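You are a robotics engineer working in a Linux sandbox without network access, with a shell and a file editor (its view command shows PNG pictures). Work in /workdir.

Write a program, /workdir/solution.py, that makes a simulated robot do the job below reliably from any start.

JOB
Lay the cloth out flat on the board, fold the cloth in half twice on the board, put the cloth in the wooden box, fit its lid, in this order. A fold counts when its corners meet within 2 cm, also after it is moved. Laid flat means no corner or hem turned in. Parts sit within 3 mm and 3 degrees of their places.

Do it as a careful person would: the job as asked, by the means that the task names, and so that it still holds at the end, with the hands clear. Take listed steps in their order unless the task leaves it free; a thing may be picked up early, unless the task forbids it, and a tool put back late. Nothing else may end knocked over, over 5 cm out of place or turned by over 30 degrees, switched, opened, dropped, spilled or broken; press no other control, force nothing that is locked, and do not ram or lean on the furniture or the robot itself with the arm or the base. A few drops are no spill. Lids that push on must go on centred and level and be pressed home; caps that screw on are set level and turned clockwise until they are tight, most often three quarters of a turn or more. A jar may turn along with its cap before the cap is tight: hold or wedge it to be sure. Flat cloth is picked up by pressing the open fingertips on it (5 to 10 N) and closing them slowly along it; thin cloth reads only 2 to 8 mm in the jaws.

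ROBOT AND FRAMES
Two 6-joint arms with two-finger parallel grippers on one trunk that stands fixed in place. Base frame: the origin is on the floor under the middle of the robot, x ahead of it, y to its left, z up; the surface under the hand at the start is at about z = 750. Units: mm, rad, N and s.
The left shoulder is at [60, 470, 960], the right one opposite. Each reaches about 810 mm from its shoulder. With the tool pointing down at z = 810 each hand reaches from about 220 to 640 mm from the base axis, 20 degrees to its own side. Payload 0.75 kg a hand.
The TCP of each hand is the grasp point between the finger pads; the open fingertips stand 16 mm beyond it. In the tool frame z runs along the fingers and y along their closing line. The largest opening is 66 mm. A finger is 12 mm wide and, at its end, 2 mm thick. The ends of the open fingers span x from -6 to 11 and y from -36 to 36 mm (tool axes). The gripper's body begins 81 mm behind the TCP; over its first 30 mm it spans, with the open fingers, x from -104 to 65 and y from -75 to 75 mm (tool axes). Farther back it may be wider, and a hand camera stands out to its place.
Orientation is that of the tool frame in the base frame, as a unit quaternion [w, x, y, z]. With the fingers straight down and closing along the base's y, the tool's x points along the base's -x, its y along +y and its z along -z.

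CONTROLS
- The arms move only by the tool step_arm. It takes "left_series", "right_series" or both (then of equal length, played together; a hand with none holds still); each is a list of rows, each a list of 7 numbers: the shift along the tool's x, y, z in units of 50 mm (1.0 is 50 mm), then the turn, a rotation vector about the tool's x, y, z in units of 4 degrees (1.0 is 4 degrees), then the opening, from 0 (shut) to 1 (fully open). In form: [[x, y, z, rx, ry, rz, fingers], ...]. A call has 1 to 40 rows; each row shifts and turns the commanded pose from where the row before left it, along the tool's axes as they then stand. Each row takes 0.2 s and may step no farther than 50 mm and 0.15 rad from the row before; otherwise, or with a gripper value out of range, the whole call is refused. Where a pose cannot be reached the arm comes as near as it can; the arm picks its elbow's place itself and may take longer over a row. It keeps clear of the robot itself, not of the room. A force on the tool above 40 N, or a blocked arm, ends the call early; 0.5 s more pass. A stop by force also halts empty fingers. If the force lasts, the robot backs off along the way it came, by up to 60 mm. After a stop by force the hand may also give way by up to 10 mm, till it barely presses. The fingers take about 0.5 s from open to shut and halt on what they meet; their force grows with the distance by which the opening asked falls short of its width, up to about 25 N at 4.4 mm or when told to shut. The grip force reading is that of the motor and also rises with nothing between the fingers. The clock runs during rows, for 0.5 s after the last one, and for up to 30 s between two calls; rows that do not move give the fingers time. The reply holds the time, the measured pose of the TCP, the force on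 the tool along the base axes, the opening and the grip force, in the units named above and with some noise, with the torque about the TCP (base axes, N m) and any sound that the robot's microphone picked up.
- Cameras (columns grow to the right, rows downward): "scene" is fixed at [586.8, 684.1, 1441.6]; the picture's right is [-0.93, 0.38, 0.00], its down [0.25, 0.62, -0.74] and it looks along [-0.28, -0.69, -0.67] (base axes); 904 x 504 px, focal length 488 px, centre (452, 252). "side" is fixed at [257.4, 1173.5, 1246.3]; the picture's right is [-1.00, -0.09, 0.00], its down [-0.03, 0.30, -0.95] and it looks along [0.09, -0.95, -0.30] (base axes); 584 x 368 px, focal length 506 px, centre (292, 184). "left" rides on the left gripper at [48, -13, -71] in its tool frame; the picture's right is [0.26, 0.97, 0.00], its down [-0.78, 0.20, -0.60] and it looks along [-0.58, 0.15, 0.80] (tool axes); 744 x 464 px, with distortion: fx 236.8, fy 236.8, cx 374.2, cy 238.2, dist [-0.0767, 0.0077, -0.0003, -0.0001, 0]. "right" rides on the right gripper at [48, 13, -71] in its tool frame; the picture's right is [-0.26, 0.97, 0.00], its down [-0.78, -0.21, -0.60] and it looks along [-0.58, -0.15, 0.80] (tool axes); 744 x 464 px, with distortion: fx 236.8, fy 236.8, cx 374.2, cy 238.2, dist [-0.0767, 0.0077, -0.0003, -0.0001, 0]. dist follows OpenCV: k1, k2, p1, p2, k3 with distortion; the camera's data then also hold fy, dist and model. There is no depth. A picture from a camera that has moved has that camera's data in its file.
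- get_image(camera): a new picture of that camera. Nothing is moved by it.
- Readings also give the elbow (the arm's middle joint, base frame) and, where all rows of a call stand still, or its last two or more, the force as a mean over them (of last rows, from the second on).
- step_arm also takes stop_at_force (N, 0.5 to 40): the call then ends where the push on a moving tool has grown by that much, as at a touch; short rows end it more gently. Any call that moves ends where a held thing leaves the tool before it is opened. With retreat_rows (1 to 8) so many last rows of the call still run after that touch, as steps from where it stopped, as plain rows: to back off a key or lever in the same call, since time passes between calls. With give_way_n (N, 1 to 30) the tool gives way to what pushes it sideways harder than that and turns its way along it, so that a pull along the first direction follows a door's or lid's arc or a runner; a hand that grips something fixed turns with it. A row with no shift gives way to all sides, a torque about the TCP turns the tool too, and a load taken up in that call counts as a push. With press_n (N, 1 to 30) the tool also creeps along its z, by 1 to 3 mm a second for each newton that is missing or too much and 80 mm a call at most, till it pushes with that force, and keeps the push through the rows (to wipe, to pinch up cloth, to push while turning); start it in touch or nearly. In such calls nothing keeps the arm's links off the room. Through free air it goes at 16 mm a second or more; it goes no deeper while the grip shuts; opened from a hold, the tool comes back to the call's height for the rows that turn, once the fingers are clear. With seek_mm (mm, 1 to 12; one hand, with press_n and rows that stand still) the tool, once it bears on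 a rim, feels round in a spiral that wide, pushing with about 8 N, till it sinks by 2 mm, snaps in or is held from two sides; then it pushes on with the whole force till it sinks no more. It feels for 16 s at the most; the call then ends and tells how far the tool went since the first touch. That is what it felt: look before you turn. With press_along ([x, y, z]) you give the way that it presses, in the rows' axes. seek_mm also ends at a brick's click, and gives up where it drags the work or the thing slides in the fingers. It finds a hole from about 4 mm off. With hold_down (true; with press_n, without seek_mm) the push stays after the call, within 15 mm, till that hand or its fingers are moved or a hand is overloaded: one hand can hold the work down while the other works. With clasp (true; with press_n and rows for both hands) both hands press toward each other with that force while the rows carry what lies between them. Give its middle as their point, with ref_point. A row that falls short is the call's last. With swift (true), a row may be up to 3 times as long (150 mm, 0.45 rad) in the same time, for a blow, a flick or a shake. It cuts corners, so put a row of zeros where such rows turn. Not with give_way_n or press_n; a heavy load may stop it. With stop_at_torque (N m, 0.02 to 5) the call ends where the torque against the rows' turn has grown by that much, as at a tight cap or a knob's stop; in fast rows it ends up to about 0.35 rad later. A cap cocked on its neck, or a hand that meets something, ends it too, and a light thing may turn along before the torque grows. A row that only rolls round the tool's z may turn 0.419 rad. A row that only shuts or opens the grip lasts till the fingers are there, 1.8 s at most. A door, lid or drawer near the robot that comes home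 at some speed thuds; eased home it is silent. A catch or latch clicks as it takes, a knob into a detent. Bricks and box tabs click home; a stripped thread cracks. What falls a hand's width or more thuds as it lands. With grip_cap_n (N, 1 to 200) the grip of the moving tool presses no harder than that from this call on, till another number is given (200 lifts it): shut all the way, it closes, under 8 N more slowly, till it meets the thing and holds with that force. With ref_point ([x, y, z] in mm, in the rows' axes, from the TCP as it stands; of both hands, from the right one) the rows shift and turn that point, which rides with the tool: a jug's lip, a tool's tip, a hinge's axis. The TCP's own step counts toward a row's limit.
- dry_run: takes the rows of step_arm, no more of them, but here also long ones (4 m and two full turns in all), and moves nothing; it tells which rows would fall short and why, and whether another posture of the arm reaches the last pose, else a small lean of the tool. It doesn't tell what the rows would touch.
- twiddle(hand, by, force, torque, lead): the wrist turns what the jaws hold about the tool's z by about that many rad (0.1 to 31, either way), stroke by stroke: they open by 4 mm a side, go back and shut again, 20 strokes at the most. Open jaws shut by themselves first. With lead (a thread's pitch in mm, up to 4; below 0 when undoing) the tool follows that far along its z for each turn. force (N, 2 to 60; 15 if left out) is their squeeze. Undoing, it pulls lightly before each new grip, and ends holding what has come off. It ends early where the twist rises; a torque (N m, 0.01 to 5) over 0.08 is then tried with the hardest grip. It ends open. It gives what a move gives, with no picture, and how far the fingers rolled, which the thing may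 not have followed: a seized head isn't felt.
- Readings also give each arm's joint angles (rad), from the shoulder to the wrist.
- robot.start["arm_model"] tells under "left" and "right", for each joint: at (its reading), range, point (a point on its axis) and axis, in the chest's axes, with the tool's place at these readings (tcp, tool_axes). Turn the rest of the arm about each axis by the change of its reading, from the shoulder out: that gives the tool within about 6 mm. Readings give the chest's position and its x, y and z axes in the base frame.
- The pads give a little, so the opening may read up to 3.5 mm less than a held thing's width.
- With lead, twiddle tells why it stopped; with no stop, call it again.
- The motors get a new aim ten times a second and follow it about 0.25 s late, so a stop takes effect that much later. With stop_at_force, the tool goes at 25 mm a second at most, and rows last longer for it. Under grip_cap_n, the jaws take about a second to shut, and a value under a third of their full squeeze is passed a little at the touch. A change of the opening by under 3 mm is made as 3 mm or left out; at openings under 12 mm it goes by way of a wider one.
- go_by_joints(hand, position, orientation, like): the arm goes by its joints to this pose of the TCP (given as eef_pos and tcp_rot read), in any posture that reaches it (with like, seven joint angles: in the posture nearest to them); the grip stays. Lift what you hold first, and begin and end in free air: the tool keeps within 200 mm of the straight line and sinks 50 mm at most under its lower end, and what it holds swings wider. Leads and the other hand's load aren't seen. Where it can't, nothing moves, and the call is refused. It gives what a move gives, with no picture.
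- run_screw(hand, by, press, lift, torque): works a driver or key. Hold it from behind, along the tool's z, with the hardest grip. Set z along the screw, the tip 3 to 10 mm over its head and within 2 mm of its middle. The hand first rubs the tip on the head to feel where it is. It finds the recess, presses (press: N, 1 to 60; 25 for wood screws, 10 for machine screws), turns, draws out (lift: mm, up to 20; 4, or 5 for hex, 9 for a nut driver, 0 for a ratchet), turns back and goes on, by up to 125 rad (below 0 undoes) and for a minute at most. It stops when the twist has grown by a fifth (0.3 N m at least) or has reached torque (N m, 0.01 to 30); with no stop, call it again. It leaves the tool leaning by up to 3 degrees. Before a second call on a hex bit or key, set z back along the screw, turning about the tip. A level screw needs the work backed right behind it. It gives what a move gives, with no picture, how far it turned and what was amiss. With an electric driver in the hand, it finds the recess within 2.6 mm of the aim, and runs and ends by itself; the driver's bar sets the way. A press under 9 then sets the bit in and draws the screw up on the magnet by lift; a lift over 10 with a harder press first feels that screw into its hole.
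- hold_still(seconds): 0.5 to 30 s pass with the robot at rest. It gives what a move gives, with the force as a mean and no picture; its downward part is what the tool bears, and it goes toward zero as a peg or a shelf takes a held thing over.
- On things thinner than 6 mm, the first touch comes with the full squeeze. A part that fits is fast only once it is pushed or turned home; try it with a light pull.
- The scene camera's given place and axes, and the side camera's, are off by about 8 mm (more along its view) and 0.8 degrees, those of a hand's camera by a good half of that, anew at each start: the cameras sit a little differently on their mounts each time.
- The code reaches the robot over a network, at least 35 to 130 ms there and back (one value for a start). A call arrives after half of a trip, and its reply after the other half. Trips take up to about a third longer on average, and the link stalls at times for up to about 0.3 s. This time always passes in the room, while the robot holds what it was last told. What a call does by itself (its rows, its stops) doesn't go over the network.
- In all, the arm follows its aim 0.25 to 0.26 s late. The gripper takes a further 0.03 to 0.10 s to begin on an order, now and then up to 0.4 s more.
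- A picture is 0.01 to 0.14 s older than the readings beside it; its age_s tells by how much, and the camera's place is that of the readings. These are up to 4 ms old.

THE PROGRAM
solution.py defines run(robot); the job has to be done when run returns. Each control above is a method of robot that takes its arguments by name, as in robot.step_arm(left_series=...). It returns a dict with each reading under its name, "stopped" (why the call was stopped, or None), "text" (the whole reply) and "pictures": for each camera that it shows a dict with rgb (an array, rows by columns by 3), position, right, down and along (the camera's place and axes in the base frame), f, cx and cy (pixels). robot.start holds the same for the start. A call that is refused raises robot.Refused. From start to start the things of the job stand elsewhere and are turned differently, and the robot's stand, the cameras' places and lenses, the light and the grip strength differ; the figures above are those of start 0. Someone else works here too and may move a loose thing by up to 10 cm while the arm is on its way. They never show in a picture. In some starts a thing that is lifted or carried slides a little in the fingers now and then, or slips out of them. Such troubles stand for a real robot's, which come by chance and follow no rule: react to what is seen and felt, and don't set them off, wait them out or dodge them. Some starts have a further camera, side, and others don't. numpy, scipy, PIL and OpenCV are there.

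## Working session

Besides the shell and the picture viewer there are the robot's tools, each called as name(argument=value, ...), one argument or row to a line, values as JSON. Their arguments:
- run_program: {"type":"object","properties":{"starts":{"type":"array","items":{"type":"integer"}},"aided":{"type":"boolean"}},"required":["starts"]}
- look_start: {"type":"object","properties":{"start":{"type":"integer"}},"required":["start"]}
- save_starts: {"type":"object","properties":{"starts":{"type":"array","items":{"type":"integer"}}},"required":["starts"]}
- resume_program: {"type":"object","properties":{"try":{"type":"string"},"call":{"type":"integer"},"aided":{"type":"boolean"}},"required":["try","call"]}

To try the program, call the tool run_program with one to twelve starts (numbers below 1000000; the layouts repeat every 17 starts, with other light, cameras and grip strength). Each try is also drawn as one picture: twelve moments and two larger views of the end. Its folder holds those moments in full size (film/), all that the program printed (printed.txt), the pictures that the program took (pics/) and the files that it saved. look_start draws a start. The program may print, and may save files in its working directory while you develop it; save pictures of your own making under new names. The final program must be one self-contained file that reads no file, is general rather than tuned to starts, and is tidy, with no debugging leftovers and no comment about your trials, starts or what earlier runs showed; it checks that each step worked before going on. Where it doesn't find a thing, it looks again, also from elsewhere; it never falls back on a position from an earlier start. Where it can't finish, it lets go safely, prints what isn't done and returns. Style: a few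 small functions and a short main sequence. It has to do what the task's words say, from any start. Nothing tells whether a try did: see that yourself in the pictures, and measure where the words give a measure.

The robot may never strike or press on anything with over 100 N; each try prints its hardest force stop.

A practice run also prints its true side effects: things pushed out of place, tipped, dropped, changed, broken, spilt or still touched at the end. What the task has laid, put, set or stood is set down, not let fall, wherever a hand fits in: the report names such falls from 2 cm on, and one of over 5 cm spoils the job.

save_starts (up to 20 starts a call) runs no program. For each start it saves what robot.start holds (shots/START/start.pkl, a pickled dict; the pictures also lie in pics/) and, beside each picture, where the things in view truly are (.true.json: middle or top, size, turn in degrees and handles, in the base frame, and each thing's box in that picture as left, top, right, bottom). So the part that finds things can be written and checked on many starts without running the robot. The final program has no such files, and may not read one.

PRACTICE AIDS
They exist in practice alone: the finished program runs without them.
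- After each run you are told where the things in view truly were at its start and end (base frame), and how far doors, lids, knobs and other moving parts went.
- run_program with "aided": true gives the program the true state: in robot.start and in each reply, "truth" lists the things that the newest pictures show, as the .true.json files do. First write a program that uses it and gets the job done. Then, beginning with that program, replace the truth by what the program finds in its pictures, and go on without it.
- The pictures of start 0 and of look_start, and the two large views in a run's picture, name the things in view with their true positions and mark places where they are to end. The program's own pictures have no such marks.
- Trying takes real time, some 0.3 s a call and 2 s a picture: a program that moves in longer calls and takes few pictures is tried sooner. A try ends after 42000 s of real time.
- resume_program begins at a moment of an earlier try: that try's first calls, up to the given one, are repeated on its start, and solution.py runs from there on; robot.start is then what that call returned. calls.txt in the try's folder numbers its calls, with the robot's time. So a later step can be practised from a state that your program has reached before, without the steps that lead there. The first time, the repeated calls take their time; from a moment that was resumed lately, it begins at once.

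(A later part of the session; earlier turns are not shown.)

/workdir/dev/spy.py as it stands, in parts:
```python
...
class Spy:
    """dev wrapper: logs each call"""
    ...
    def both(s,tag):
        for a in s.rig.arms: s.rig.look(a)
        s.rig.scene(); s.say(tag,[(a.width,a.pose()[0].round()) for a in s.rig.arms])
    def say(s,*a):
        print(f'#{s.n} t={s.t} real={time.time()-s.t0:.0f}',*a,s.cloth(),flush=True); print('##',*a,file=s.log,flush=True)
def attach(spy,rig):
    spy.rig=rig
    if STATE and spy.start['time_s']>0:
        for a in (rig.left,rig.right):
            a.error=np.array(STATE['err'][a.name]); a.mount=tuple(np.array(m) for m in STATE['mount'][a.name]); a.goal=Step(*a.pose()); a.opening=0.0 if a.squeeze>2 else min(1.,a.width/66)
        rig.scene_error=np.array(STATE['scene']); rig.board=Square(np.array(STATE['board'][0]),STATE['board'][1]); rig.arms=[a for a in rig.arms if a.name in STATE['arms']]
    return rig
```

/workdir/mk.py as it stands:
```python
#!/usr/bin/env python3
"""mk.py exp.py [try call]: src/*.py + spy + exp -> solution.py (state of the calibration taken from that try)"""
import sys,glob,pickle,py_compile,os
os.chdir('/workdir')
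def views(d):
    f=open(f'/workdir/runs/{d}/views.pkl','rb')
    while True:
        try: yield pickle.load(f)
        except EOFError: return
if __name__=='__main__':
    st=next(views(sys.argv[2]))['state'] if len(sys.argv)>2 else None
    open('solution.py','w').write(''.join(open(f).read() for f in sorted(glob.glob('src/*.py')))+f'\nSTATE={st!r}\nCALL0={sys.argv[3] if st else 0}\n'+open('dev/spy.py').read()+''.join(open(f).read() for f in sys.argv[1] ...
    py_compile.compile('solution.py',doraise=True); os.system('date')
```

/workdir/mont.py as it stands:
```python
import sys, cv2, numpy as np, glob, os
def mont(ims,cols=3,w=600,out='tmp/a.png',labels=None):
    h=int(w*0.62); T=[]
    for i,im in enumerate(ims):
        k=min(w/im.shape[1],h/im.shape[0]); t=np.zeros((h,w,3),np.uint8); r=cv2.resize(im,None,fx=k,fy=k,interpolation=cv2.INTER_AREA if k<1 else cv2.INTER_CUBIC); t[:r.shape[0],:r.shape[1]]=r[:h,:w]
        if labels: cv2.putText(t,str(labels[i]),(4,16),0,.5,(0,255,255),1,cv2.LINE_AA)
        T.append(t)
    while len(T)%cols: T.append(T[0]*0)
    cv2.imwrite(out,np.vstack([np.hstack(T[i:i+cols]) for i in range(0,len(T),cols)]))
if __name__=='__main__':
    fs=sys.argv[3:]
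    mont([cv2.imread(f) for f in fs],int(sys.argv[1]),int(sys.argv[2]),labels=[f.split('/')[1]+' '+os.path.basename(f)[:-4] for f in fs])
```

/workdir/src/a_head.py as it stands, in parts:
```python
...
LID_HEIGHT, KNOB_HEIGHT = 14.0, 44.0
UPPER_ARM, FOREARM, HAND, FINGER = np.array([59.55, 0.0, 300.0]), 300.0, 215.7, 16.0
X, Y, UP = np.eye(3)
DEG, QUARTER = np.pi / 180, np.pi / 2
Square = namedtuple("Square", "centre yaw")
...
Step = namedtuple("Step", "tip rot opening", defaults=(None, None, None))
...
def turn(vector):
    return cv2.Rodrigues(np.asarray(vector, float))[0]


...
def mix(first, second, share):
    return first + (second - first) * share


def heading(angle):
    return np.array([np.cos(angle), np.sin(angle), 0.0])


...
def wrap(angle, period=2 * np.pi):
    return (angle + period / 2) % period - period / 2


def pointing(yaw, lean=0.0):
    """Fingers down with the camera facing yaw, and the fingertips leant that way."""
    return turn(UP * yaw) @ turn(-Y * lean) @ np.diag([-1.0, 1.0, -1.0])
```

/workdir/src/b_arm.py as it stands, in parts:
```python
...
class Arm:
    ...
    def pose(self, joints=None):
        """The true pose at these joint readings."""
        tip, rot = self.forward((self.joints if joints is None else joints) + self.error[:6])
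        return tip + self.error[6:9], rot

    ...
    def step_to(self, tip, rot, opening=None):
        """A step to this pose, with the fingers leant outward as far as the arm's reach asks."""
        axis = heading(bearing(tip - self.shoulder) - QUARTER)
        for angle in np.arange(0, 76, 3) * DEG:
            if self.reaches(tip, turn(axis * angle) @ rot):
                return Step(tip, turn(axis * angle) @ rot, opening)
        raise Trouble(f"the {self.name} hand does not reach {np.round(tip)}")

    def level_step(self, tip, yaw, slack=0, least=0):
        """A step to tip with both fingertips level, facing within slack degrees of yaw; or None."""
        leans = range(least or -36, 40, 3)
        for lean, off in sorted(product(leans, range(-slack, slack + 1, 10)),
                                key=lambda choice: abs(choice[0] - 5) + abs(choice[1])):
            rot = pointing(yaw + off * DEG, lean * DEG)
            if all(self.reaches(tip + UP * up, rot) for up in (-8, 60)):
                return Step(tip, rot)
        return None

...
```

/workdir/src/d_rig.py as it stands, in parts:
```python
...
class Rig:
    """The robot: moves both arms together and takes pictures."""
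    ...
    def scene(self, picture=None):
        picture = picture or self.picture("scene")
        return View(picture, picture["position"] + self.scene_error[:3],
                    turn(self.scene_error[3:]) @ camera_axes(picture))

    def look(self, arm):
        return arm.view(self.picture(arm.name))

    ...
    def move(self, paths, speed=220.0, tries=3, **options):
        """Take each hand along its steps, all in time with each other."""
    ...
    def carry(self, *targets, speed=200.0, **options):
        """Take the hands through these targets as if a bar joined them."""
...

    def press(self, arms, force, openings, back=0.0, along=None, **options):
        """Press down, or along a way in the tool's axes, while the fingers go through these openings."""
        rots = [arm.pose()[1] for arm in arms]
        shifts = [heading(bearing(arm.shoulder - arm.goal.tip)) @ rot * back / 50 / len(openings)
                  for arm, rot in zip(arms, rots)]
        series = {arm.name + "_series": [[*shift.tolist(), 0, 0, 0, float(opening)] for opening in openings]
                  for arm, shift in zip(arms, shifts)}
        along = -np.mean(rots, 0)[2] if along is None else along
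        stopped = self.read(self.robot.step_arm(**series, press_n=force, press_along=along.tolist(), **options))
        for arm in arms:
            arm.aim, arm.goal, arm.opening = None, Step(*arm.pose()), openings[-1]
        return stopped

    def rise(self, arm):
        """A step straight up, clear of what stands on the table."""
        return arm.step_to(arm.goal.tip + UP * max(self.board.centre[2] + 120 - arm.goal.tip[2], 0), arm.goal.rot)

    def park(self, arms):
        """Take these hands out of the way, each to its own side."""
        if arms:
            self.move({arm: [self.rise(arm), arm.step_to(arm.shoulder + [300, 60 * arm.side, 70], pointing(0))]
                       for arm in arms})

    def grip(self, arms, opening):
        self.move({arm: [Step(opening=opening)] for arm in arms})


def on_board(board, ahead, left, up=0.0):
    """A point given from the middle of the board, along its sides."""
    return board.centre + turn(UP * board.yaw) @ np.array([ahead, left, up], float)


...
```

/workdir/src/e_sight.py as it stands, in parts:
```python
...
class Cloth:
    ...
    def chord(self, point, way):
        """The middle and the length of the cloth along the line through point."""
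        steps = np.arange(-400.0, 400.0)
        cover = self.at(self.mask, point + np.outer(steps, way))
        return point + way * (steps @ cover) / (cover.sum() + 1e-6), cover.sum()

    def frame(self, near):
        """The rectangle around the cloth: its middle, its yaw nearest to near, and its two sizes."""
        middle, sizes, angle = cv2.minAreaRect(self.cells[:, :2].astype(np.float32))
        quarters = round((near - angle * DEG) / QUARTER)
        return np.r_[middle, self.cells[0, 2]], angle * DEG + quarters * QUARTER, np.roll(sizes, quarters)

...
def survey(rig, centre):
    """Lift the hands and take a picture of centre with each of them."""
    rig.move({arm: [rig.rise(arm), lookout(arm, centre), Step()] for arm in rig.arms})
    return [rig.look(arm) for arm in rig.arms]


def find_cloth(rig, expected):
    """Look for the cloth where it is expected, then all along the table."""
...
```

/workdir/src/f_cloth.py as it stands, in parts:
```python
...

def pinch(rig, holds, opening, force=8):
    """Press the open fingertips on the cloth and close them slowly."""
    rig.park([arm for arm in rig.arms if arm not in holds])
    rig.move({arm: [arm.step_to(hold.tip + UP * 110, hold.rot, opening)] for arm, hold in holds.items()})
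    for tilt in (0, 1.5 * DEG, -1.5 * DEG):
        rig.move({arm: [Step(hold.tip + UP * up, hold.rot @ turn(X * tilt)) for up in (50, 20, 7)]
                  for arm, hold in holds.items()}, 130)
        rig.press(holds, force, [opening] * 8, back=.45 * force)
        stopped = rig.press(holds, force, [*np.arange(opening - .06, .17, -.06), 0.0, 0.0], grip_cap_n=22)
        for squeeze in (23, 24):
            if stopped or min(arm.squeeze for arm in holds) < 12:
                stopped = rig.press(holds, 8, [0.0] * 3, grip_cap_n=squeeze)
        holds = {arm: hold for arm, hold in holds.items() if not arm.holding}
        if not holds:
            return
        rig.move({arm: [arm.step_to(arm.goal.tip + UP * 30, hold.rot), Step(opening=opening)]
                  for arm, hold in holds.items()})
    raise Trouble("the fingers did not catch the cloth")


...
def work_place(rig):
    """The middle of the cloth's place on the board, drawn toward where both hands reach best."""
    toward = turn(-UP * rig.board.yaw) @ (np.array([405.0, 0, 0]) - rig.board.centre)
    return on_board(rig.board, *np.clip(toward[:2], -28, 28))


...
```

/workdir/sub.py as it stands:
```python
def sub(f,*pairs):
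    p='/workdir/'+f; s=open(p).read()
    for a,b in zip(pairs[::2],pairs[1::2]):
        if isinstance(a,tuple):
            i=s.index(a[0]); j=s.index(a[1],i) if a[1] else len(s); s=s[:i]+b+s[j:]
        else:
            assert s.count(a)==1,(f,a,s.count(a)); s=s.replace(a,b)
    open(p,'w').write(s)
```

```bash
cd /workdir && cat tmp/v2.py tmp/v3.py tmp/v4.py dev/off.py lg pr; ls runs/036_start2 runs/036_start2/film; python3 -c "
import json
for t in json.load(open('shots/2/pics/000_scene.true.json')): print(t)
"
```

```text
"""v2.py dir [from to]: crops of scene pictures round the cloth + top views of the surveys"""
exec(open('/workdir/dev/off.py').read())
ims=[];L=[]; a,b=(int(sys.argv[2]),int(sys.argv[3])) if len(sys.argv)>2 else (0,1e9)
for d in sys.argv[1].split(','):
  for v in mk.views(d):
    if not a<=v['n']<=b or v['cam']=='left': continue
    if v['cam']=='scene':
        V=view_of(v); c=V.pixels(np.array(v['T']['cloth']['centre'])+UP*25); im=cv2.resize(bgr(cv2.getRectSubPix(pic_of(v)['rgb'],(200,200),tuple(c))),(380,380),interpolation=cv2.INTER_CUBIC)
    elif 'survey' not in v['where']: continue
    else: im=cv2.resize(top(v,190,1),(380,380))
    ims.append(im); L.append(f"{d[9:]} #{v['n']}")
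tiles(ims,7,L,.74)
"""v3.py dir from to: hand pictures cropped round the fingers, scene crops; one row a camera"""
exec(open('/workdir/dev/off.py').read())
V=[v for v in mk.views(sys.argv[1]) if int(sys.argv[2])<=v['n']<=int(sys.argv[3])]; R=[]
for cam in ('left','right','scene'):
    r=[]
    for v in V:
        if v['cam']!=cam: continue
        if cam=='scene': c=view_of(v).pixels(np.array(v['T']['cloth']['centre'])+UP*15); im=cv2.getRectSubPix(pic_of(v)['rgb'],(210,170),tuple(c))
        elif 'survey' in v['where']: im=top(v,185,1)[35:335,:,::-1]
        else: im=pic_of(v)['rgb'][20:380,152:596]
        im=cv2.resize(bgr(im),(370,300),interpolation=cv2.INTER_CUBIC); cv2.putText(im,f"{cam} {v['n']}",(3,14),0,.45,(0,255,255),1); r.append(im)
    if r: R.append(r)
n=max(map(len,R)); tiles([i for r in R for i in r+[r[0]*0]*(n-len(r))],n)
a=cv2.imread('/workdir/tmp/a.png'); k=min(1,2000/a.shape[1]); cv2.imwrite('/workdir/tmp/'+(sys.argv[4] if len(sys.argv)>4 else 'a')+'.png',cv2.resize(a,None,fx=k,fy=k,interpolation=cv2.INTER_AREA))
"""v4.py dir from to cams: whole pictures"""
exec(open('/workdir/dev/off.py').read())
V=[v for d in sys.argv[1].split(',') for v in mk.views(d) if int(sys.argv[2])<=v['n']<=int(sys.argv[3]) and v['cam'] in sys.argv[4]]
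def im(v):
    if v['cam']!='scene': return pic_of(v)['rgb']
    return cv2.resize(cv2.getRectSubPix(pic_of(v)['rgb'],(298,186),tuple(view_of(v).pixels(on_board(board_of(v),0,-220,20)))),(744,464),interpolation=cv2.INTER_CUBIC)
tiles([bgr(im(v)) for v in V],4,[f"{v['cam']} {v['n']}" for v in V],.66)
"""offline helpers: load src + rebuild views"""
import sys,glob,pickle; sys.path.insert(0,'/workdir')
import mk
from mont import mont
exec(''.join(open(f).read() for f in sorted(glob.glob('/workdir/src/*.py'))))
np.set_printoptions(precision=1,suppress=True,linewidth=200)
def arm_of(v,name):
    a=Arm.__new__(Arm); a.name=name; a.side=1 if name=='left' else -1; a.shoulder=np.array([60.,470*a.side,960]); s=v['state']
    a.error=np.array(s['err'][name]); a.mount=tuple(np.array(m) for m in s['mount'][name]); a.joints=v['q'][name]; a.width=v['w'][name]; return a
def pic_of(v):
    p=dict(v['pic']); p['rgb']=cv2.imdecode(p['rgb'],1); return developed(p)
def view_of(v):
    p=pic_of(v)
    if v['cam']=='scene':
        e=np.array(v['state']['scene']); return View(p,p['position']+e[:3],turn(e[3:])@camera_axes(p))
    return arm_of(v,v['cam']).view(p)
def board_of(v): b=v['state']['board']; return Square(np.array(b[0]),b[1])
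def corners_of(v):
    T=v['T']; return np.array(T['cloth']['own_corners'])+board_of(v).centre-np.array(T['board']['top'])
def bgr(c): return np.ascontiguousarray(np.clip(c,0,255).astype(np.uint8)[...,::-1])
def tiles(ims,cols,labels=None,k=1,out='/workdir/tmp/a.png'):
    ims=[cv2.resize(i,None,fx=k,fy=k,interpolation=cv2.INTER_AREA if k<1 else cv2.INTER_LINEAR) for i in ims]
    if labels:
        for i,l in zip(ims,labels): cv2.putText(i,str(l),(3,14),0,.45,(0,255,255),1,cv2.LINE_AA)
    while len(ims)%cols: ims.append(ims[0]*0)
    cv2.imwrite(out,np.vstack([np.hstack(ims[i:i+cols]) for i in range(0,len(ims),cols)]))
def top(v,half=190,pitch=.8,cen=None,mark=True):
    V=view_of(v); c=corners_of(v); B=board_of(v)
    if cen is None: cen=np.array(v['T']['cloth']['centre'])+B.centre-v['T']['board']['top']; cen[2]=B.centre[2]+2
    im=bgr(V.colours(V.pixels(ground(cen,0,half,pitch))))
    for i,p in enumerate(c):
        q=((p-cen)[:2]+half)/pitch
        if mark: cv2.circle(im,(int(q[1]),int(q[0])),2,(255,0,0),-1); cv2.putText(im,str(i),(int(q[1])+3,int(q[0])-3),0,.4,(0,200,0),1)
    return im
def show(C,v,half=220,p=1.2):
    B=board_of(v); cen=C.cells.mean(0); im=top(v,half,p,cen); f=lambda x:tuple(int(k) for k in (((x-cen)[:2]+half)/p)[::-1])
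    for x in C.points[C.mask&~ndimage.binary_erosion(C.mask)]: cv2.circle(im,f(x),0,(0,255,0),-1)
    for c in C.corners()[:7]: cv2.line(im,f(c.place),f(c.place+heading(c.inward)*25),(0,0,255),1); cv2.putText(im,f'{c.score:.2f}'[1:],f(c.place+heading(c.inward)*25),0,.45,(0,0,0),2)
    return im
def surveys(d):
    V=[v for v in mk.views(d) if v['where'].endswith('survey/look')]
    return list(zip(V[0::2],V[1::2]))
def cloth_of(P): return Cloth([view_of(v) for v in P],np.array(P[0]['T']['cloth']['centre']),board_of(P[0]))
#!/bin/bash
# lg dir from to [c]: compact log
awk -v a=$2 -v b=$3 '/^[0-9]/{n=$1} n>=a&&n<=b' runs/$1/log.txt | ( [ -z "$4" ] && grep -v '^ *cloth' || cat ) | sed -e 's/  */ /g' -e 's/lag=\[[^]]*\] //' -e 's/\[ /[/g'
#!/bin/bash
# pr run starts...: printed output without the cloth's corners
r=$1; shift; for s in "$@"; do echo "== $s"; sed -e 's/ \[\[[-0-9, ]*\], \[[-0-9, ]*\], \[[-0-9, ]*\], \[[-0-9, ]*\]\] open=/ o/' -e 's/ real=[0-9]*//' -e 's/ top=.*//' -e 's/, /,/g' -e 's/  */ /g' runs/${r}_start$s/printed.txt | grep -v '^ *$'; done
runs/036_start2:
calls.txt
film
film.png
log.txt
pics
printed.txt
solution.py
views.pkl

runs/036_start2/film:
00_301s.png
01_319s.png
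02_337s.png
03_337s.png
04_355s.png
05_375s.png
06_375s.png
07_389s.png
08_396s.png
09_396s.png
10_399s.png
11_399s.png
time_s
things
```

View /workdir/start0/pics/000_scene.png

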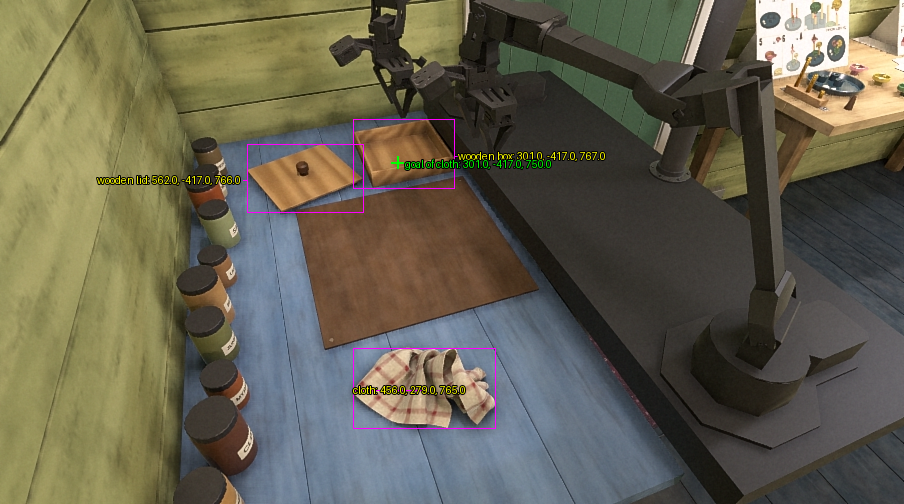

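```bash
cd /workdir && python3 -c "
import json
for t in json.load(open('shots/2/pics/000_scene.true.json'))['things']: print(t)
"; cat runs/036_start2/printed.txt | cut -c1-300; python3 tmp/v4.py 036_start2 244 290 right,scene
```

```text
{'name': 'cloth', 'centre': [427.0, 351.0, 755.0], 'corners': [[404.0, 431.0, 777.0], [342.0, 364.0, 741.0], [425.0, 266.0, 748.0], [542.0, 281.0, 748.0]], 'top_z': 821.0, 'own_corners': [[405.0, 417.0, 734.0], [342.0, 364.0, 741.0], [535.0, 308.0, 734.0], [442.0, 409.0, 734.0]], 'lies_open': 0.22, 'box': [445, 367, 557, 435]}
{'name': 'board', 'top': [421.0, -32.0, 739.0], 'size': [410.0, 410.0], 'yaw': -91.0}
{'name': 'cloth box', 'top': [324.0, -381.0, 739.0], 'size': [200.0, 200.0], 'yaw': -91.0}
{'name': 'wooden lid', 'centre': [600.0, -383.0, 755.0], 'size': [216.0, 216.0, 44.0], 'yaw': -117.0, 'tilt': 0, 'foot_top_z': [733.0, 777.0], 'box': [251, 183, 338, 250]}
{'name': 'wooden box', 'centre': [324.0, -381.0, 755.0], 'size': [216.0, 216.0, 45.0], 'yaw': -91.0, 'tilt': 0, 'foot_top_z': [733.0, 778.0], 'box': [335, 136, 434, 216]}
#258 t=388.6 real=31 pinched [(66.1, array([ 360.,  530., 1029.])), (1.9, array([437.,  -5., 740.]))] [[577, 77, 751], [559, 74, 755], [577, 77, 743], [573, 87, 741]] open=0.26 top=770.0
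#263 t=395.9 real=57 before [(66.1, array([ 360.,  530., 1029.])), (1.9, array([ 327., -231.,  798.]))] [[286, -88, 753], [279, -116, 752], [284, -88, 743], [275, -89, 741]] open=0.23 top=812.0
#267 t=398.8 real=66 over [(66.1, array([ 360.,  530., 1029.])), (1.9, array([ 327., -339.,  800.]))] [[278, -192, 750], [271, -219, 749], [276, -193, 742], [266, -194, 740]] open=0.23 top=814.0
Traceback (most recent call last):
  File "solution.py", line 850, in run
    rig.carry(at(0,-40,50),at(0,-70,35),speed=80); spy.both('in')
    ~~~~~~~~~^^^^^^^^^^^^^^^^^^^^^^^^^^^^^^^^^^^^
  File "solution.py", line 410, in carry
    paths[arm].append(arm.step_to(mix(*middles, share) + spoke, rot))
                      ~~~~~~~~~~~^^^^^^^^^^^^^^^^^^^^^^^^^^^^^^^^^^^
  File "solution.py", line 137, in step_to
    raise Trouble(f"the {self.name} hand does not reach {np.round(tip)}")
<run_path>.Trouble: the right hand does not reach [ 324. -381.  792.]
```

View /workdir/tmp/a.png

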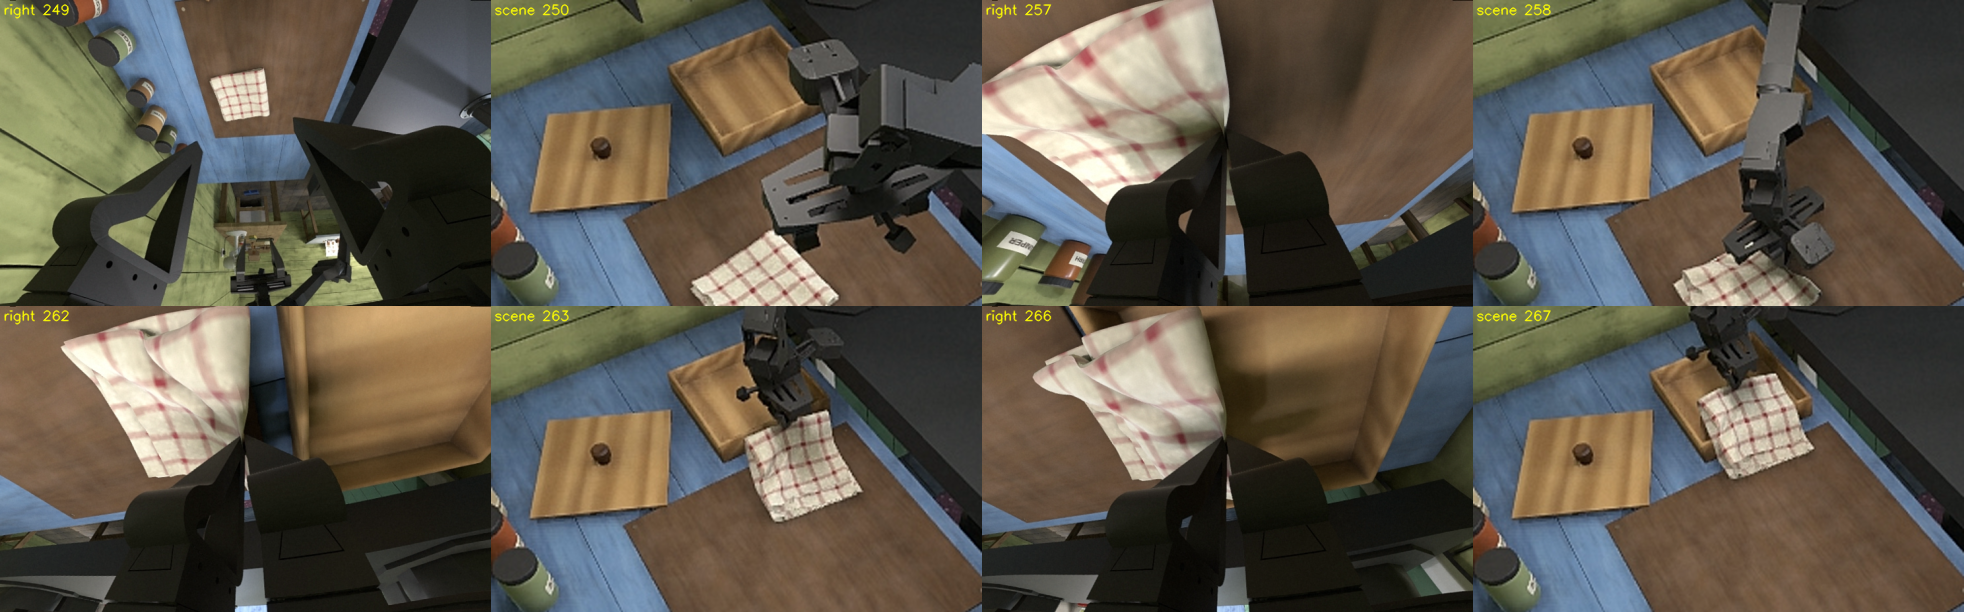

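```bash
cd /workdir && ./lg 036_start2 244 268 c | cut -c1-170; ./lg 035_start2 225 243 c | grep -v pic | cut -c1-150 | tail -32
```

```text
244 pic left __init__
245 go_by_joints find_cloth/survey/anchor t=372.2 
 l [404.4 187.5 1106.3] e=[0. 0. 0.] F=[1.4, -1.5, 0.1] w=66.1 g=0.0
 cloth [[576, 77, 751], [570, 76, 754], [578, 77, 743], [573, 87, 741]] open=0.26 top=758.0
246 go_by_joints find_cloth/survey/anchor t=373.0 
 r [406.4 -195. 1105.3] e=[0.2 0.1 0. ] F=[3.8, 2.0, 3.9] w=65.7 g=0.0
247 find_cloth/survey t=374.8 
 l [485.8 185.5 1106.1] e=[0.9 -1.1 -0.9] F=[-8.4, 4.2, -5.8] w=66.1 g=0.1
 r [484.8 -194.4 1105.7] e=[-0.1 -1. -1.3] F=[-11.9, -6.0, -8.0] w=65.7 g=0.1
248 pic left find_cloth/survey/look
249 pic right find_cloth/survey/look
250 pic scene scene
251 pinch/park t=379.0 
 l [359.6 530.2 1029.8] e=[-0.4 0.2 -0.2] F=[6.4, 1.2, 2.5] w=66.1 g=0.0
252 pinch t=381.4 
 r [437.1 -7. 852.2] e=[-1.7 1. 3.2] F=[1.9, 2.7, 3.0] w=39.1 g=0.2
253 pinch t=383.6 
 r [439. -8.1 746.4] e=[0.1 -0.1 0.4] F=[0.5, 1.5, 3.0] w=39.1 g=0.0
254 pinch/press t=385.8 
 r [440. -6.6 739.8] e=[1.1 1.4 -6.2] F=[7.0, 8.5, 10.7] w=39.1 g=0.1
 cloth [[577, 78, 750], [571, 77, 754], [578, 78, 743], [573, 88, 741]] open=0.26 top=758.0
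255 pinch/press t=388.6 
 r [436.9 -5.1 740. ] e=[-3.1 1.5 0.2] F=[-4.5, -3.9, 9.2] w=1.9 g=27.8
 cloth [[577, 77, 751], [559, 74, 755], [577, 77, 743], [573, 87, 741]] open=0.26 top=770.0
256 pic left both/look
257 pic right both/look
258 pic scene both/scene
## pinched [(66.1, array([360., 530., 1029.])), (1.9, array([437., -5., 740.]))]
259 go_by_joints carry/anchor t=389.7 
 r [437.4 -5.2 740.6] e=[0.4 -0.1 0.6] F=[0.4, 0.0, 1.6] w=1.9 g=28.1
 cloth [[577, 77, 751], [560, 74, 755], [577, 77, 743], [573, 87, 741]] open=0.26 top=770.0
260 carry t=395.9 
 r [326.7 -230.5 798.1] e=[0.5 0.2 1.1] F=[4.9, 3.6, -4.1] w=1.9 g=28.1
 cloth [[286, -88, 753], [279, -116, 752], [284, -87, 743], [275, -89, 741]] open=0.23 top=812.0
261 pic left both/look
262 pic right both/look
263 pic scene both/scene
## before [(66.1, array([360., 530., 1029.])), (1.9, array([327., -231., 798.]))]
264 carry t=398.8 
 r [326.5 -339.2 799.5] e=[2.2 1.6 2.5] F=[5.6, 3.1, -2.7] w=1.9 g=28.5
 cloth [[278, -192, 750], [271, -219, 749], [276, -193, 742], [266, -194, 740]] open=0.23 top=814.0
265 pic left both/look
266 pic right both/look
267 pic scene both/scene
## over [(66.1, array([360., 530., 1029.])), (1.9, array([327., -339., 800.]))]
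 l [529.5 58.1 810.8] e=[0.9 -1.2 1.8] F=[0.4, 0.3, -4.9] w=66.1 g=0.0
 r [532.4 -57.5 812.2] e=[2.8 -0.8 3.2] F=[4.1, 2.1, -4.2] w=66.1 g=0.2
 NEAR 36
 cloth [[566, 67, 763], [559, 67, 766], [576, 73, 745], [572, 80, 745]] open=0.26 top=775.0
## open [(66.1, array([530., 58., 811.])), (66.1, array([532., -57., 812.]))]
232 carry_fold/grip t=358.7 
 l [530.5 57.8 813.4] e=[1.9 -1.5 4.4] F=[6.3, -3.6, -2.9] w=6.8 g=0.0
 r [532.4 -57.5 812.2] e=[2.8 -0.8 3.2] F=[6.8, 3.9, -4.1] w=6.5 g=0.0
 NEAR 36
233 carry_fold/carry t=362.5 
 l [570.3 62. 750.5] e=[0.7 2.7 1.5] F=[-10.9, 7.1, 2.9] w=6.8 g=0.1
 r [571.1 -59.2 751.9] e=[0.5 -2.5 2.9] F=[-12.9, -7.8, 3.1] w=6.5 g=0.1
 cloth [[573, 75, 753], [570, 76, 752], [576, 78, 743], [571, 88, 740]] open=0.26 top=758.0
234 carry_fold/press t=364.7 
 l [572.8 59.9 741.2] e=[3.2 0.6 -7.8] F=[-11.3, 6.5, 9.0] w=6.8 g=0.6
 r [573.7 -56.8 743.5] e=[3.1 -0. -5.5] F=[-10.7, -6.5, 9.7] w=6.5 g=0.4
 cloth [[577, 74, 741], [573, 73, 742], [579, 75, 739], [574, 85, 740]] open=0.26 top=758.0
235 go_by_joints carry_fold/carry/anchor t=365.5 
 l [573.4 59. 742.7] e=[0.7 -0.8 1.5] F=[7.7, -5.1, -3.1] w=6.8 g=0.0
 cloth [[578, 73, 741], [574, 73, 743], [580, 74, 740], [575, 84, 740]] open=0.26 top=758.0
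236 go_by_joints carry_fold/carry/anchor t=366.4 
 r [574.6 -56.4 744.3] e=[0.9 0.4 0.8] F=[5.0, 3.0, -0.5] w=6.5 g=0.0
237 carry_fold/carry t=367.8 
 l [575.6 58.3 823.4] e=[6. -0.9 14.4] F=[-5.8, 3.1, -1.0] w=6.8 g=0.1
 r [572.2 -58. 814.3] e=[1.6 -1.2 5.3] F=[2.9, 2.0, -4.6] w=6.5 g=0.0
 NEAR 38
 cloth [[576, 77, 751], [570, 76, 754], [578, 77, 743], [573, 87, 741]] open=0.26 top=758.0
## pat [(6.8, array([576., 58., 823.])), (6.5, array([572., -58., 814.]))]
241 find_cloth/survey t=371.1 
 l [404.4 187.5 1106.3] e=[-0.5 0.9 -0.7] F=[9.3, -5.1, 3.7] w=66.1 g=0.1
 r [406.7 -194.9 1106.6] e=[1.7 -1.5 -0.4] F=[8.8, 5.6, 5.1] w=65.7 g=0.0
## fold2 (array([510.6, 0.5, 739. ]), 0.1106572145133426, array([162.8, 163.7]))
```

```bash
cd /workdir
python3 - <<'E'
from sub import sub
sub('src/d_rig.py', ('    def press(self','        along = -np'), '''    def press(self, arms, force, openings, still=np.zeros(3), along=None, **options):
        """Press down, or along a way in the tool's axes, while the fingers go through these openings.

        With still, the finger on that side stays in its place.
        """
        rots, series = [arm.pose()[1] for arm in arms], {}
        for arm, rot in zip(arms, rots):
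            shifts = np.outer(-np.diff(openings, prepend=arm.opening), still @ rot) * JAWS / 2 / 50
            series[arm.name + "_series"] = np.c_[shifts, 0 * shifts, openings].tolist()
''')
sub('src/a_head.py','UPPER_ARM, FOREARM, HAND, FINGER = np.array([59.55, 0.0, 300.0]), 300.0, 215.7, 16.0','UPPER_ARM, FOREARM, HAND, FINGER, JAWS = np.array([59.55, 0.0, 300.0]), 300.0, 215.7, 16.0, 66.0')
sub('src/f_cloth.py','def pinch(rig, holds, opening, force=8):','def pinch(rig, holds, opening, force=8, still=np.zeros(3)):', ', back=.45 * force)',')', '0.0, 0.0], grip_cap_n=22)','0.0, 0.0], still, grip_cap_n=22)')
E
grep -n "def press" -A16 src/d_rig.py
cat > dev/e17.py <<'E'
def true_sq(rig,name,up):
    s=rig.robot; t=s.T[name]; c=np.array(t['centre'])+rig.board.centre-np.array(s.T['board']['top']); c[2]=rig.board.centre[2]-6+up
    return Square(c,wrap(t['yaw']*DEG,QUARTER))
def run(robot):
    spy=Spy(robot); rig=attach(spy,Rig(spy)); B=rig.board; a=rig.right
    cloth=find_cloth(rig,work_place(rig)+X*80); rig.scene(); box=true_sq(rig,'wooden box',45)
    m,yaw,sz=cloth.frame(B.yaw); way=heading(yaw); mid,size=cloth.chord(m,way)
    hold=a.level_step(mid-way*(size/2-11),yaw-QUARTER)
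    pinch(rig,{a:hold},.66,10,way); spy.both('pinched')
    def at(ahead,left,up,sw=1): return {a:Step(on_board(box,ahead,left,up-39),pointing(mix(yaw-QUARTER,box.yaw,sw),5*DEG))}
    loc=(hold.tip-box.centre)@turn(UP*box.yaw)
    rig.carry(at(loc[0]*.5,loc[1]-10,25,.25),at(0,loc[1]-50,25,.65),at(-10,200,30),at(0,150,60),speed=80); spy.both('before')
    rig.carry(at(0,40,60),speed=80); spy.both('over')
    rig.carry(at(0,-30,50),at(0,-58,35),speed=80); spy.both('in')
    rig.carry(at(0,-58,12),speed=80); rig.grip([a],.5); rig.carry(at(0,-58,80)); spy.both('open')
    survey(rig,box.centre*[1,0,1]-Y*250); rig.scene(); rig.park([rig.left])
    lid=true_sq(rig,'wooden lid',14)
    for c in (box.centre,lid.centre):
        rig.move({a:[a.step_to(c-X*60+UP*190,pointing(0,15*DEG),1.)]}); rig.look(a)
    rig.move({a:[a.step_to(c+Y*230-X*40+UP*150,pointing(-QUARTER,55*DEG),1.),a.step_to(c+Y*190-X*40+UP*20,pointing(-QUARTER,55*DEG),1.)]}); rig.look(a)
    rig.move({a:[rig.rise(a)]})
    spy.say('end')
E
./mk.py dev/e17.py 035_start2 243
```

```text
87:    def press(self, arms, force, openings, still=np.zeros(3), along=None, **options):
88-        """Press down, or along a way in the tool's axes, while the fingers go through these openings.
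89-
90-        With still, the finger on that side stays in its place.
91-        """
92-        rots, series = [arm.pose()[1] for arm in arms], {}
93-        for arm, rot in zip(arms, rots):
94-            shifts = np.outer(-np.diff(openings, prepend=arm.opening), still @ rot) * JAWS / 2 / 50
95-            series[arm.name + "_series"] = np.c_[shifts, 0 * shifts, openings].tolist()
96-        along = -np.mean(rots, 0)[2] if along is None else along
97-        stopped = self.read(self.robot.step_arm(**series, press_n=force, press_along=along.tolist(), **options))
98-        for arm in arms:
99-            arm.aim, arm.goal, arm.opening = None, Step(*arm.pose()), openings[-1]
100-        return stopped
101-
102-    def rise(self, arm):
103-        """A step straight up, clear of what stands on the table."""
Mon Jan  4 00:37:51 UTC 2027
```

resume_program(
  try="035_start2",
  call=243,
  aided=true,
)

```text
start 2: the program ran to its end; ended at 445 s after 51 calls; force stops 0; side effects: none; picture: runs/037_start2/film.png
truly, at the start (base frame, mm): cloth middle [427.0, 351.0, 755.0], its own corners [[405.0, 417.0, 734.0], [342.0, 364.0, 741.0], [535.0, 308.0, 734.0], [442.0, 409.0, 734.0]], 22% lying open; board top [421.0, -32.0, 739.0], turned -91.0 degrees; cloth box top [324.0, -381.0, 739.0], turned -91.0 degrees; wooden lid middle [600.0, -383.0, 755.0], turned -117.0 degrees; wooden box middle [324.0, -381.0, 755.0], turned -91.0 degrees
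truly, at the end (base frame, mm): cloth middle [317.0, -380.0, 744.0], its own corners [[235.0, -332.0, 753.0], [236.0, -336.0, 752.0], [243.0, -298.0, 745.0], [238.0, -301.0, 743.0]], 27% lying open; board top [421.0, -32.0, 739.0], turned -91.0 degrees; cloth box top [324.0, -381.0, 739.0], turned -91.0 degrees; wooden lid middle [600.0, -383.0, 755.0], turned -117.0 degrees; sage jar middle [782.0, -195.0, 780.0], turned -89.0 degrees; cassia jar middle [800.0, -283.0, 788.0], turned -110.0 degrees; laurel jar middle [793.0, -69.0, 771.0], turned -91.0 degrees; wooden box middle [324.0, -381.0, 755.0], turned -91.0 degrees; orris jar middle [798.0, -381.0, 771.0], turned -103.0 degrees; benzoin jar middle [809.0, 29.0, 788.0], turned -74.0 degrees; vetiver jar middle [797.0, -477.0, 780.0], turned -112.0 degrees; juniper jar middle [803.0, 114.0, 780.0], turned -103.0 degrees
#259 t=393.5 real=33 pinched [(66.1, array([ 360.,  530., 1029.])), (2.3, array([452.,   2., 740.]))] [[572, 84, 750], [566, 83, 754], [578, 82, 742], [573, 93, 740]] open=0.23 top=779.0
#264 t=401.0 real=60 before [(66.1, array([ 360.,  530., 1029.])), (2.3, array([ 325., -231.,  797.]))] [[244, -133, 752], [244, -138, 752], [257, -104, 744], [247, -108, 742]] open=0.21 top=816.0
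#268 t=403.9 real=71 over [(66.1, array([ 360.,  530., 1029.])), (2.3, array([ 326., -340.,  797.]))] [[240, -235, 757], [240, -239, 764], [252, -211, 742], [242, -216, 740]] open=0.22 top=829.0
#272 t=406.6 real=82 in [(66.1, array([ 360.,  530., 1029.])), (2.3, array([ 324., -439.,  773.]))] [[235, -333, 753], [236, -339, 753], [244, -299, 745], [239, -303, 743]] open=0.24 top=798.0
#278 t=411.0 real=95 open [(66.1, array([ 360.,  530., 1029.])), (33.1, array([ 324., -439.,  817.]))] [[235, -332, 753], [236, -336, 752], [243, -298, 745], [238, -301, 743]] open=0.27 top=770.0
#294 t=445.1 real=115 end [[235, -332, 753], [236, -336, 752], [243, -298, 745], [238, -301, 743]] open=0.27 top=770.0
```

```bash
cd /workdir && ./lg 037_start2 253 261 c | cut -c1-170; python3 tmp/v4.py 037_start2 255 295 right,scene
```

```text
253 pinch t=387.0 
 r [436.8 -10.1 745. ] e=[-2.1 -1.4 -1. ] F=[-4.9, -4.7, 2.5] w=44.8 g=0.0
254 pinch/press t=389.2 
 r [439.2 -6.8 738.7] e=[0.3 1.9 -7.3] F=[-9.4, -10.6, 12.9] w=44.5 g=0.0
 cloth [[578, 78, 750], [572, 77, 753], [579, 78, 743], [574, 89, 741]] open=0.26 top=757.0
255 pinch/press t=391.3 stopped in row 8 (right hand): the held thing left the tool; the commanded pose is now the measured one
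 r [449.8 -2.1 739.6] e=[10.6 4.7 0.9] F=[0.9, 1.0, 4.5] w=15.6 g=2.8
 TEXT right hand out of reach, approached as far as the arm can: row 7 (row 7: joint 2 at its end (1 is at the shoulder); short by 1.0 mm and 0.0 rad)
 cloth [[576, 80, 751], [569, 79, 754], [577, 80, 743], [572, 91, 741]] open=0.24 top=775.0
256 pinch/press t=393.5 
 r [452.3 1.6 739.6] e=[2.5 3.8 -0. ] F=[-10.3, -12.2, 8.7] w=2.3 g=28.1
 cloth [[572, 84, 750], [566, 83, 754], [578, 82, 742], [573, 93, 740]] open=0.23 top=779.0
257 pic left both/look
258 pic right both/look
259 pic scene both/scene
## pinched [(66.1, array([360., 530., 1029.])), (2.3, array([452., 2., 740.]))]
260 go_by_joints carry/anchor t=394.6 
 r [451.5 2.6 740.2] e=[-0.7 1. 0.6] F=[-4.3, -5.0, -0.9] w=2.3 g=27.7
 cloth [[572, 85, 751], [566, 83, 754], [579, 83, 742], [574, 93, 740]] open=0.23 top=778.0
261 carry t=401.0 
 r [325.3 -230.5 797.1] e=[-1. 0.3 0.1] F=[4.4, 4.3, -4.0] w=2.3 g=28.2
 cloth [[244, -133, 752], [244, -138, 752], [257, -104, 744], [247, -108, 742]] open=0.21 top=816.0
```

View /workdir/tmp/a.png

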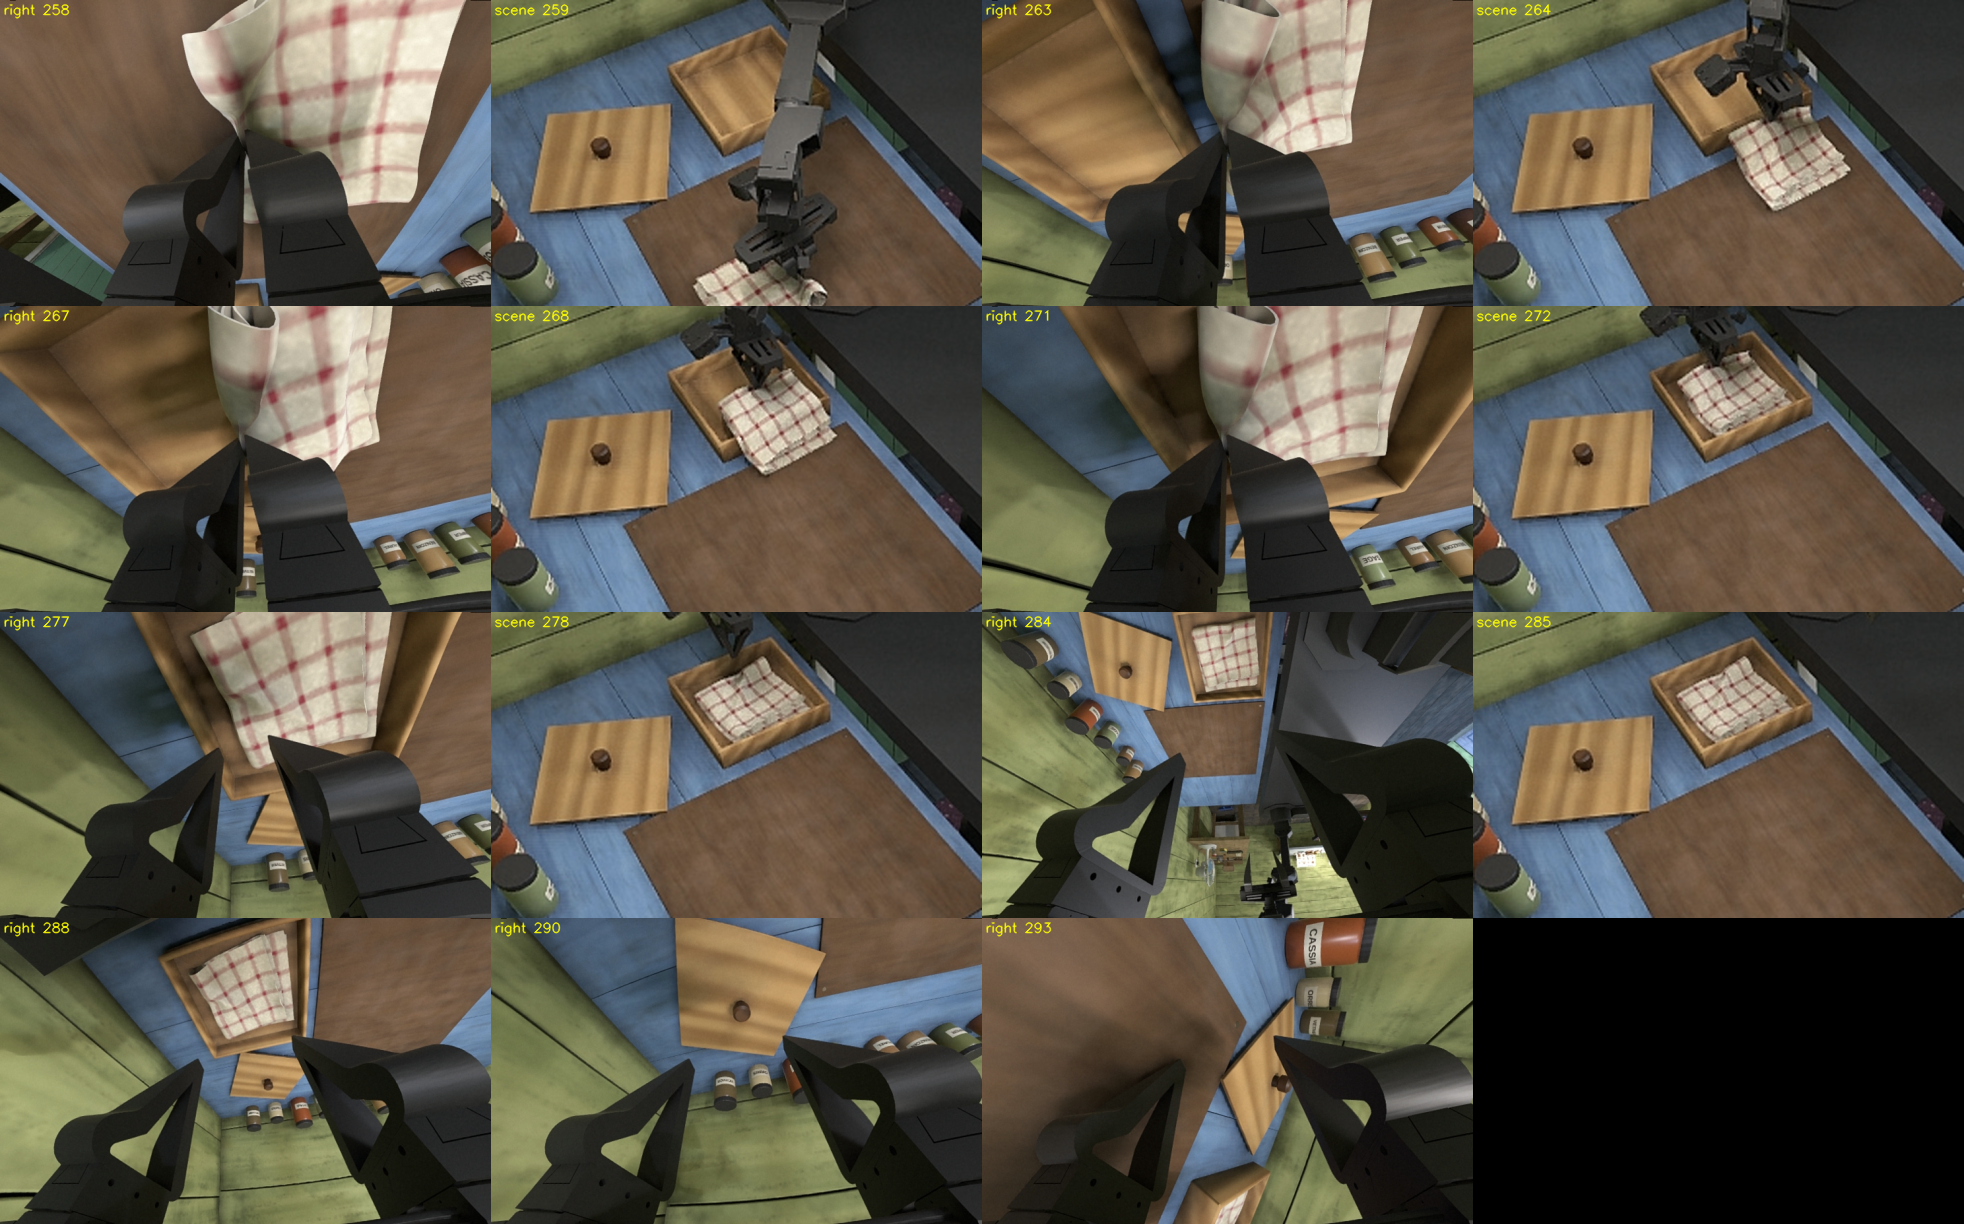

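```bash
cd /workdir
python3 - <<'E'
from sub import sub
sub('src/b_arm.py','for up in (-8, 60)','for up in (-25, 60)')
E
cat > dev/e17.py <<'E'
def true_sq(rig,name,up):
    s=rig.robot; t=s.T[name]; c=np.array(t['centre'])+rig.board.centre-np.array(s.T['board']['top']); c[2]=rig.board.centre[2]-6+up
    return Square(c,wrap(t['yaw']*DEG,QUARTER))
def run(robot):
    spy=Spy(robot); rig=attach(spy,Rig(spy)); B=rig.board; a=rig.right
    cloth=find_cloth(rig,work_place(rig)+X*80); rig.scene(); box=true_sq(rig,'wooden box',45)
    m,yaw,sz=cloth.frame(B.yaw); way=heading(yaw+QUARTER/2); d=cloth.cells@way
    mid,size=cloth.chord(m+way*(d.min()+20-m@way),np.cross(UP,way)); spy.say(m,yaw,sz,mid,size)
    hold=a.level_step(mid,yaw+QUARTER/2)
    rig.park([rig.left]); rig.move({a:[a.step_to(mid+UP*100,hold.rot,1.),a.step_to(mid+UP*40,hold.rot,1.)]}); rig.look(a); rig.scene()
    pinch(rig,{a:hold},1.,6); spy.both('pinched')
    def at(ahead,left,up): return {a:a.level_step(on_board(box,ahead,left,up-39),box.yaw+QUARTER/2)}
    rig.carry(at(135,200,25),at(125,135,58),speed=80); spy.both('before')
    rig.carry(at(30,30,60),speed=80); spy.both('over')
    rig.carry(at(-40,-40,50),at(-65,-65,40),speed=80); spy.both('in')
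    rig.carry(at(-65,-65,20),speed=80); rig.grip([a],.4); rig.carry(at(-65,-65,80)); spy.both('open')
    spy.say('end')
E
./mk.py dev/e17.py 035_start2 243
```

```text
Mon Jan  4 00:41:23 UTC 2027
```

resume_program(
  try="035_start2",
  call=243,
  aided=true,
)

```text
start 2: the program ran to its end; ended at 415 s after 39 calls; force stops 0; side effects: none; picture: runs/038_start2/film.png
truly, at the start (base frame, mm): cloth middle [427.0, 351.0, 755.0], its own corners [[405.0, 417.0, 734.0], [342.0, 364.0, 741.0], [535.0, 308.0, 734.0], [442.0, 409.0, 734.0]], 22% lying open; board top [421.0, -32.0, 739.0], turned -91.0 degrees; cloth box top [324.0, -381.0, 739.0], turned -91.0 degrees; wooden lid middle [600.0, -383.0, 755.0], turned -117.0 degrees; wooden box middle [324.0, -381.0, 755.0], turned -91.0 degrees
truly, at the end (base frame, mm): cloth middle [308.0, -386.0, 745.0], its own corners [[381.0, -321.0, 756.0], [369.0, -323.0, 753.0], [384.0, -301.0, 743.0], [382.0, -303.0, 745.0]], 26% lying open; board top [421.0, -32.0, 739.0], turned -91.0 degrees; cloth box top [324.0, -381.0, 739.0], turned -91.0 degrees; wooden lid middle [600.0, -383.0, 755.0], turned -117.0 degrees; wooden box middle [324.0, -381.0, 755.0], turned -91.0 degrees
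#250 t=374.8 real=4 [508.7  -0.5 739. ] 0.10673565987393047 [159.7 162.6] [454.  -67.8 739. ] 46.39635756880821 [[576, 77, 751], [570, 76, 754], [578, 77, 743], [573, 87, 741]] open=0.26 top=758.0
#263 t=394.5 real=31 pinched [(66.1, array([ 359.,  530., 1030.])), (3.8, array([448., -58., 738.]))] [[578, 71, 751], [567, 67, 755], [578, 75, 742], [574, 82, 740]] open=0.24 top=772.0
#268 t=399.8 real=48 before [(66.1, array([ 359.,  530., 1030.])), (3.8, array([ 452., -248.,  797.]))] [[519, -101, 752], [512, -108, 752], [516, -93, 740], [511, -90, 740]] open=0.21 top=830.0
#272 t=403.1 real=60 over [(66.1, array([ 359.,  530., 1030.])), (3.8, array([ 354., -352.,  799.]))] [[469, -220, 748], [457, -224, 751], [468, -209, 741], [463, -207, 741]] open=0.2 top=832.0
#276 t=406.3 real=74 in [(66.1, array([ 359.,  530., 1030.])), (3.8, array([ 260., -444.,  777.]))] [[380, -322, 757], [368, -325, 754], [383, -302, 741], [382, -304, 743]] open=0.23 top=810.0
#282 t=415.0 real=102 open [(66.1, array([ 359.,  530., 1030.])), (27.0, array([ 260., -445.,  817.]))] [[381, -321, 756], [369, -323, 753], [384, -301, 743], [382, -303, 745]] open=0.26 top=769.0
#282 t=415.0 real=102 end [[381, -321, 756], [369, -323, 753], [384, -301, 743], [382, -303, 745]] open=0.26 top=769.0
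```

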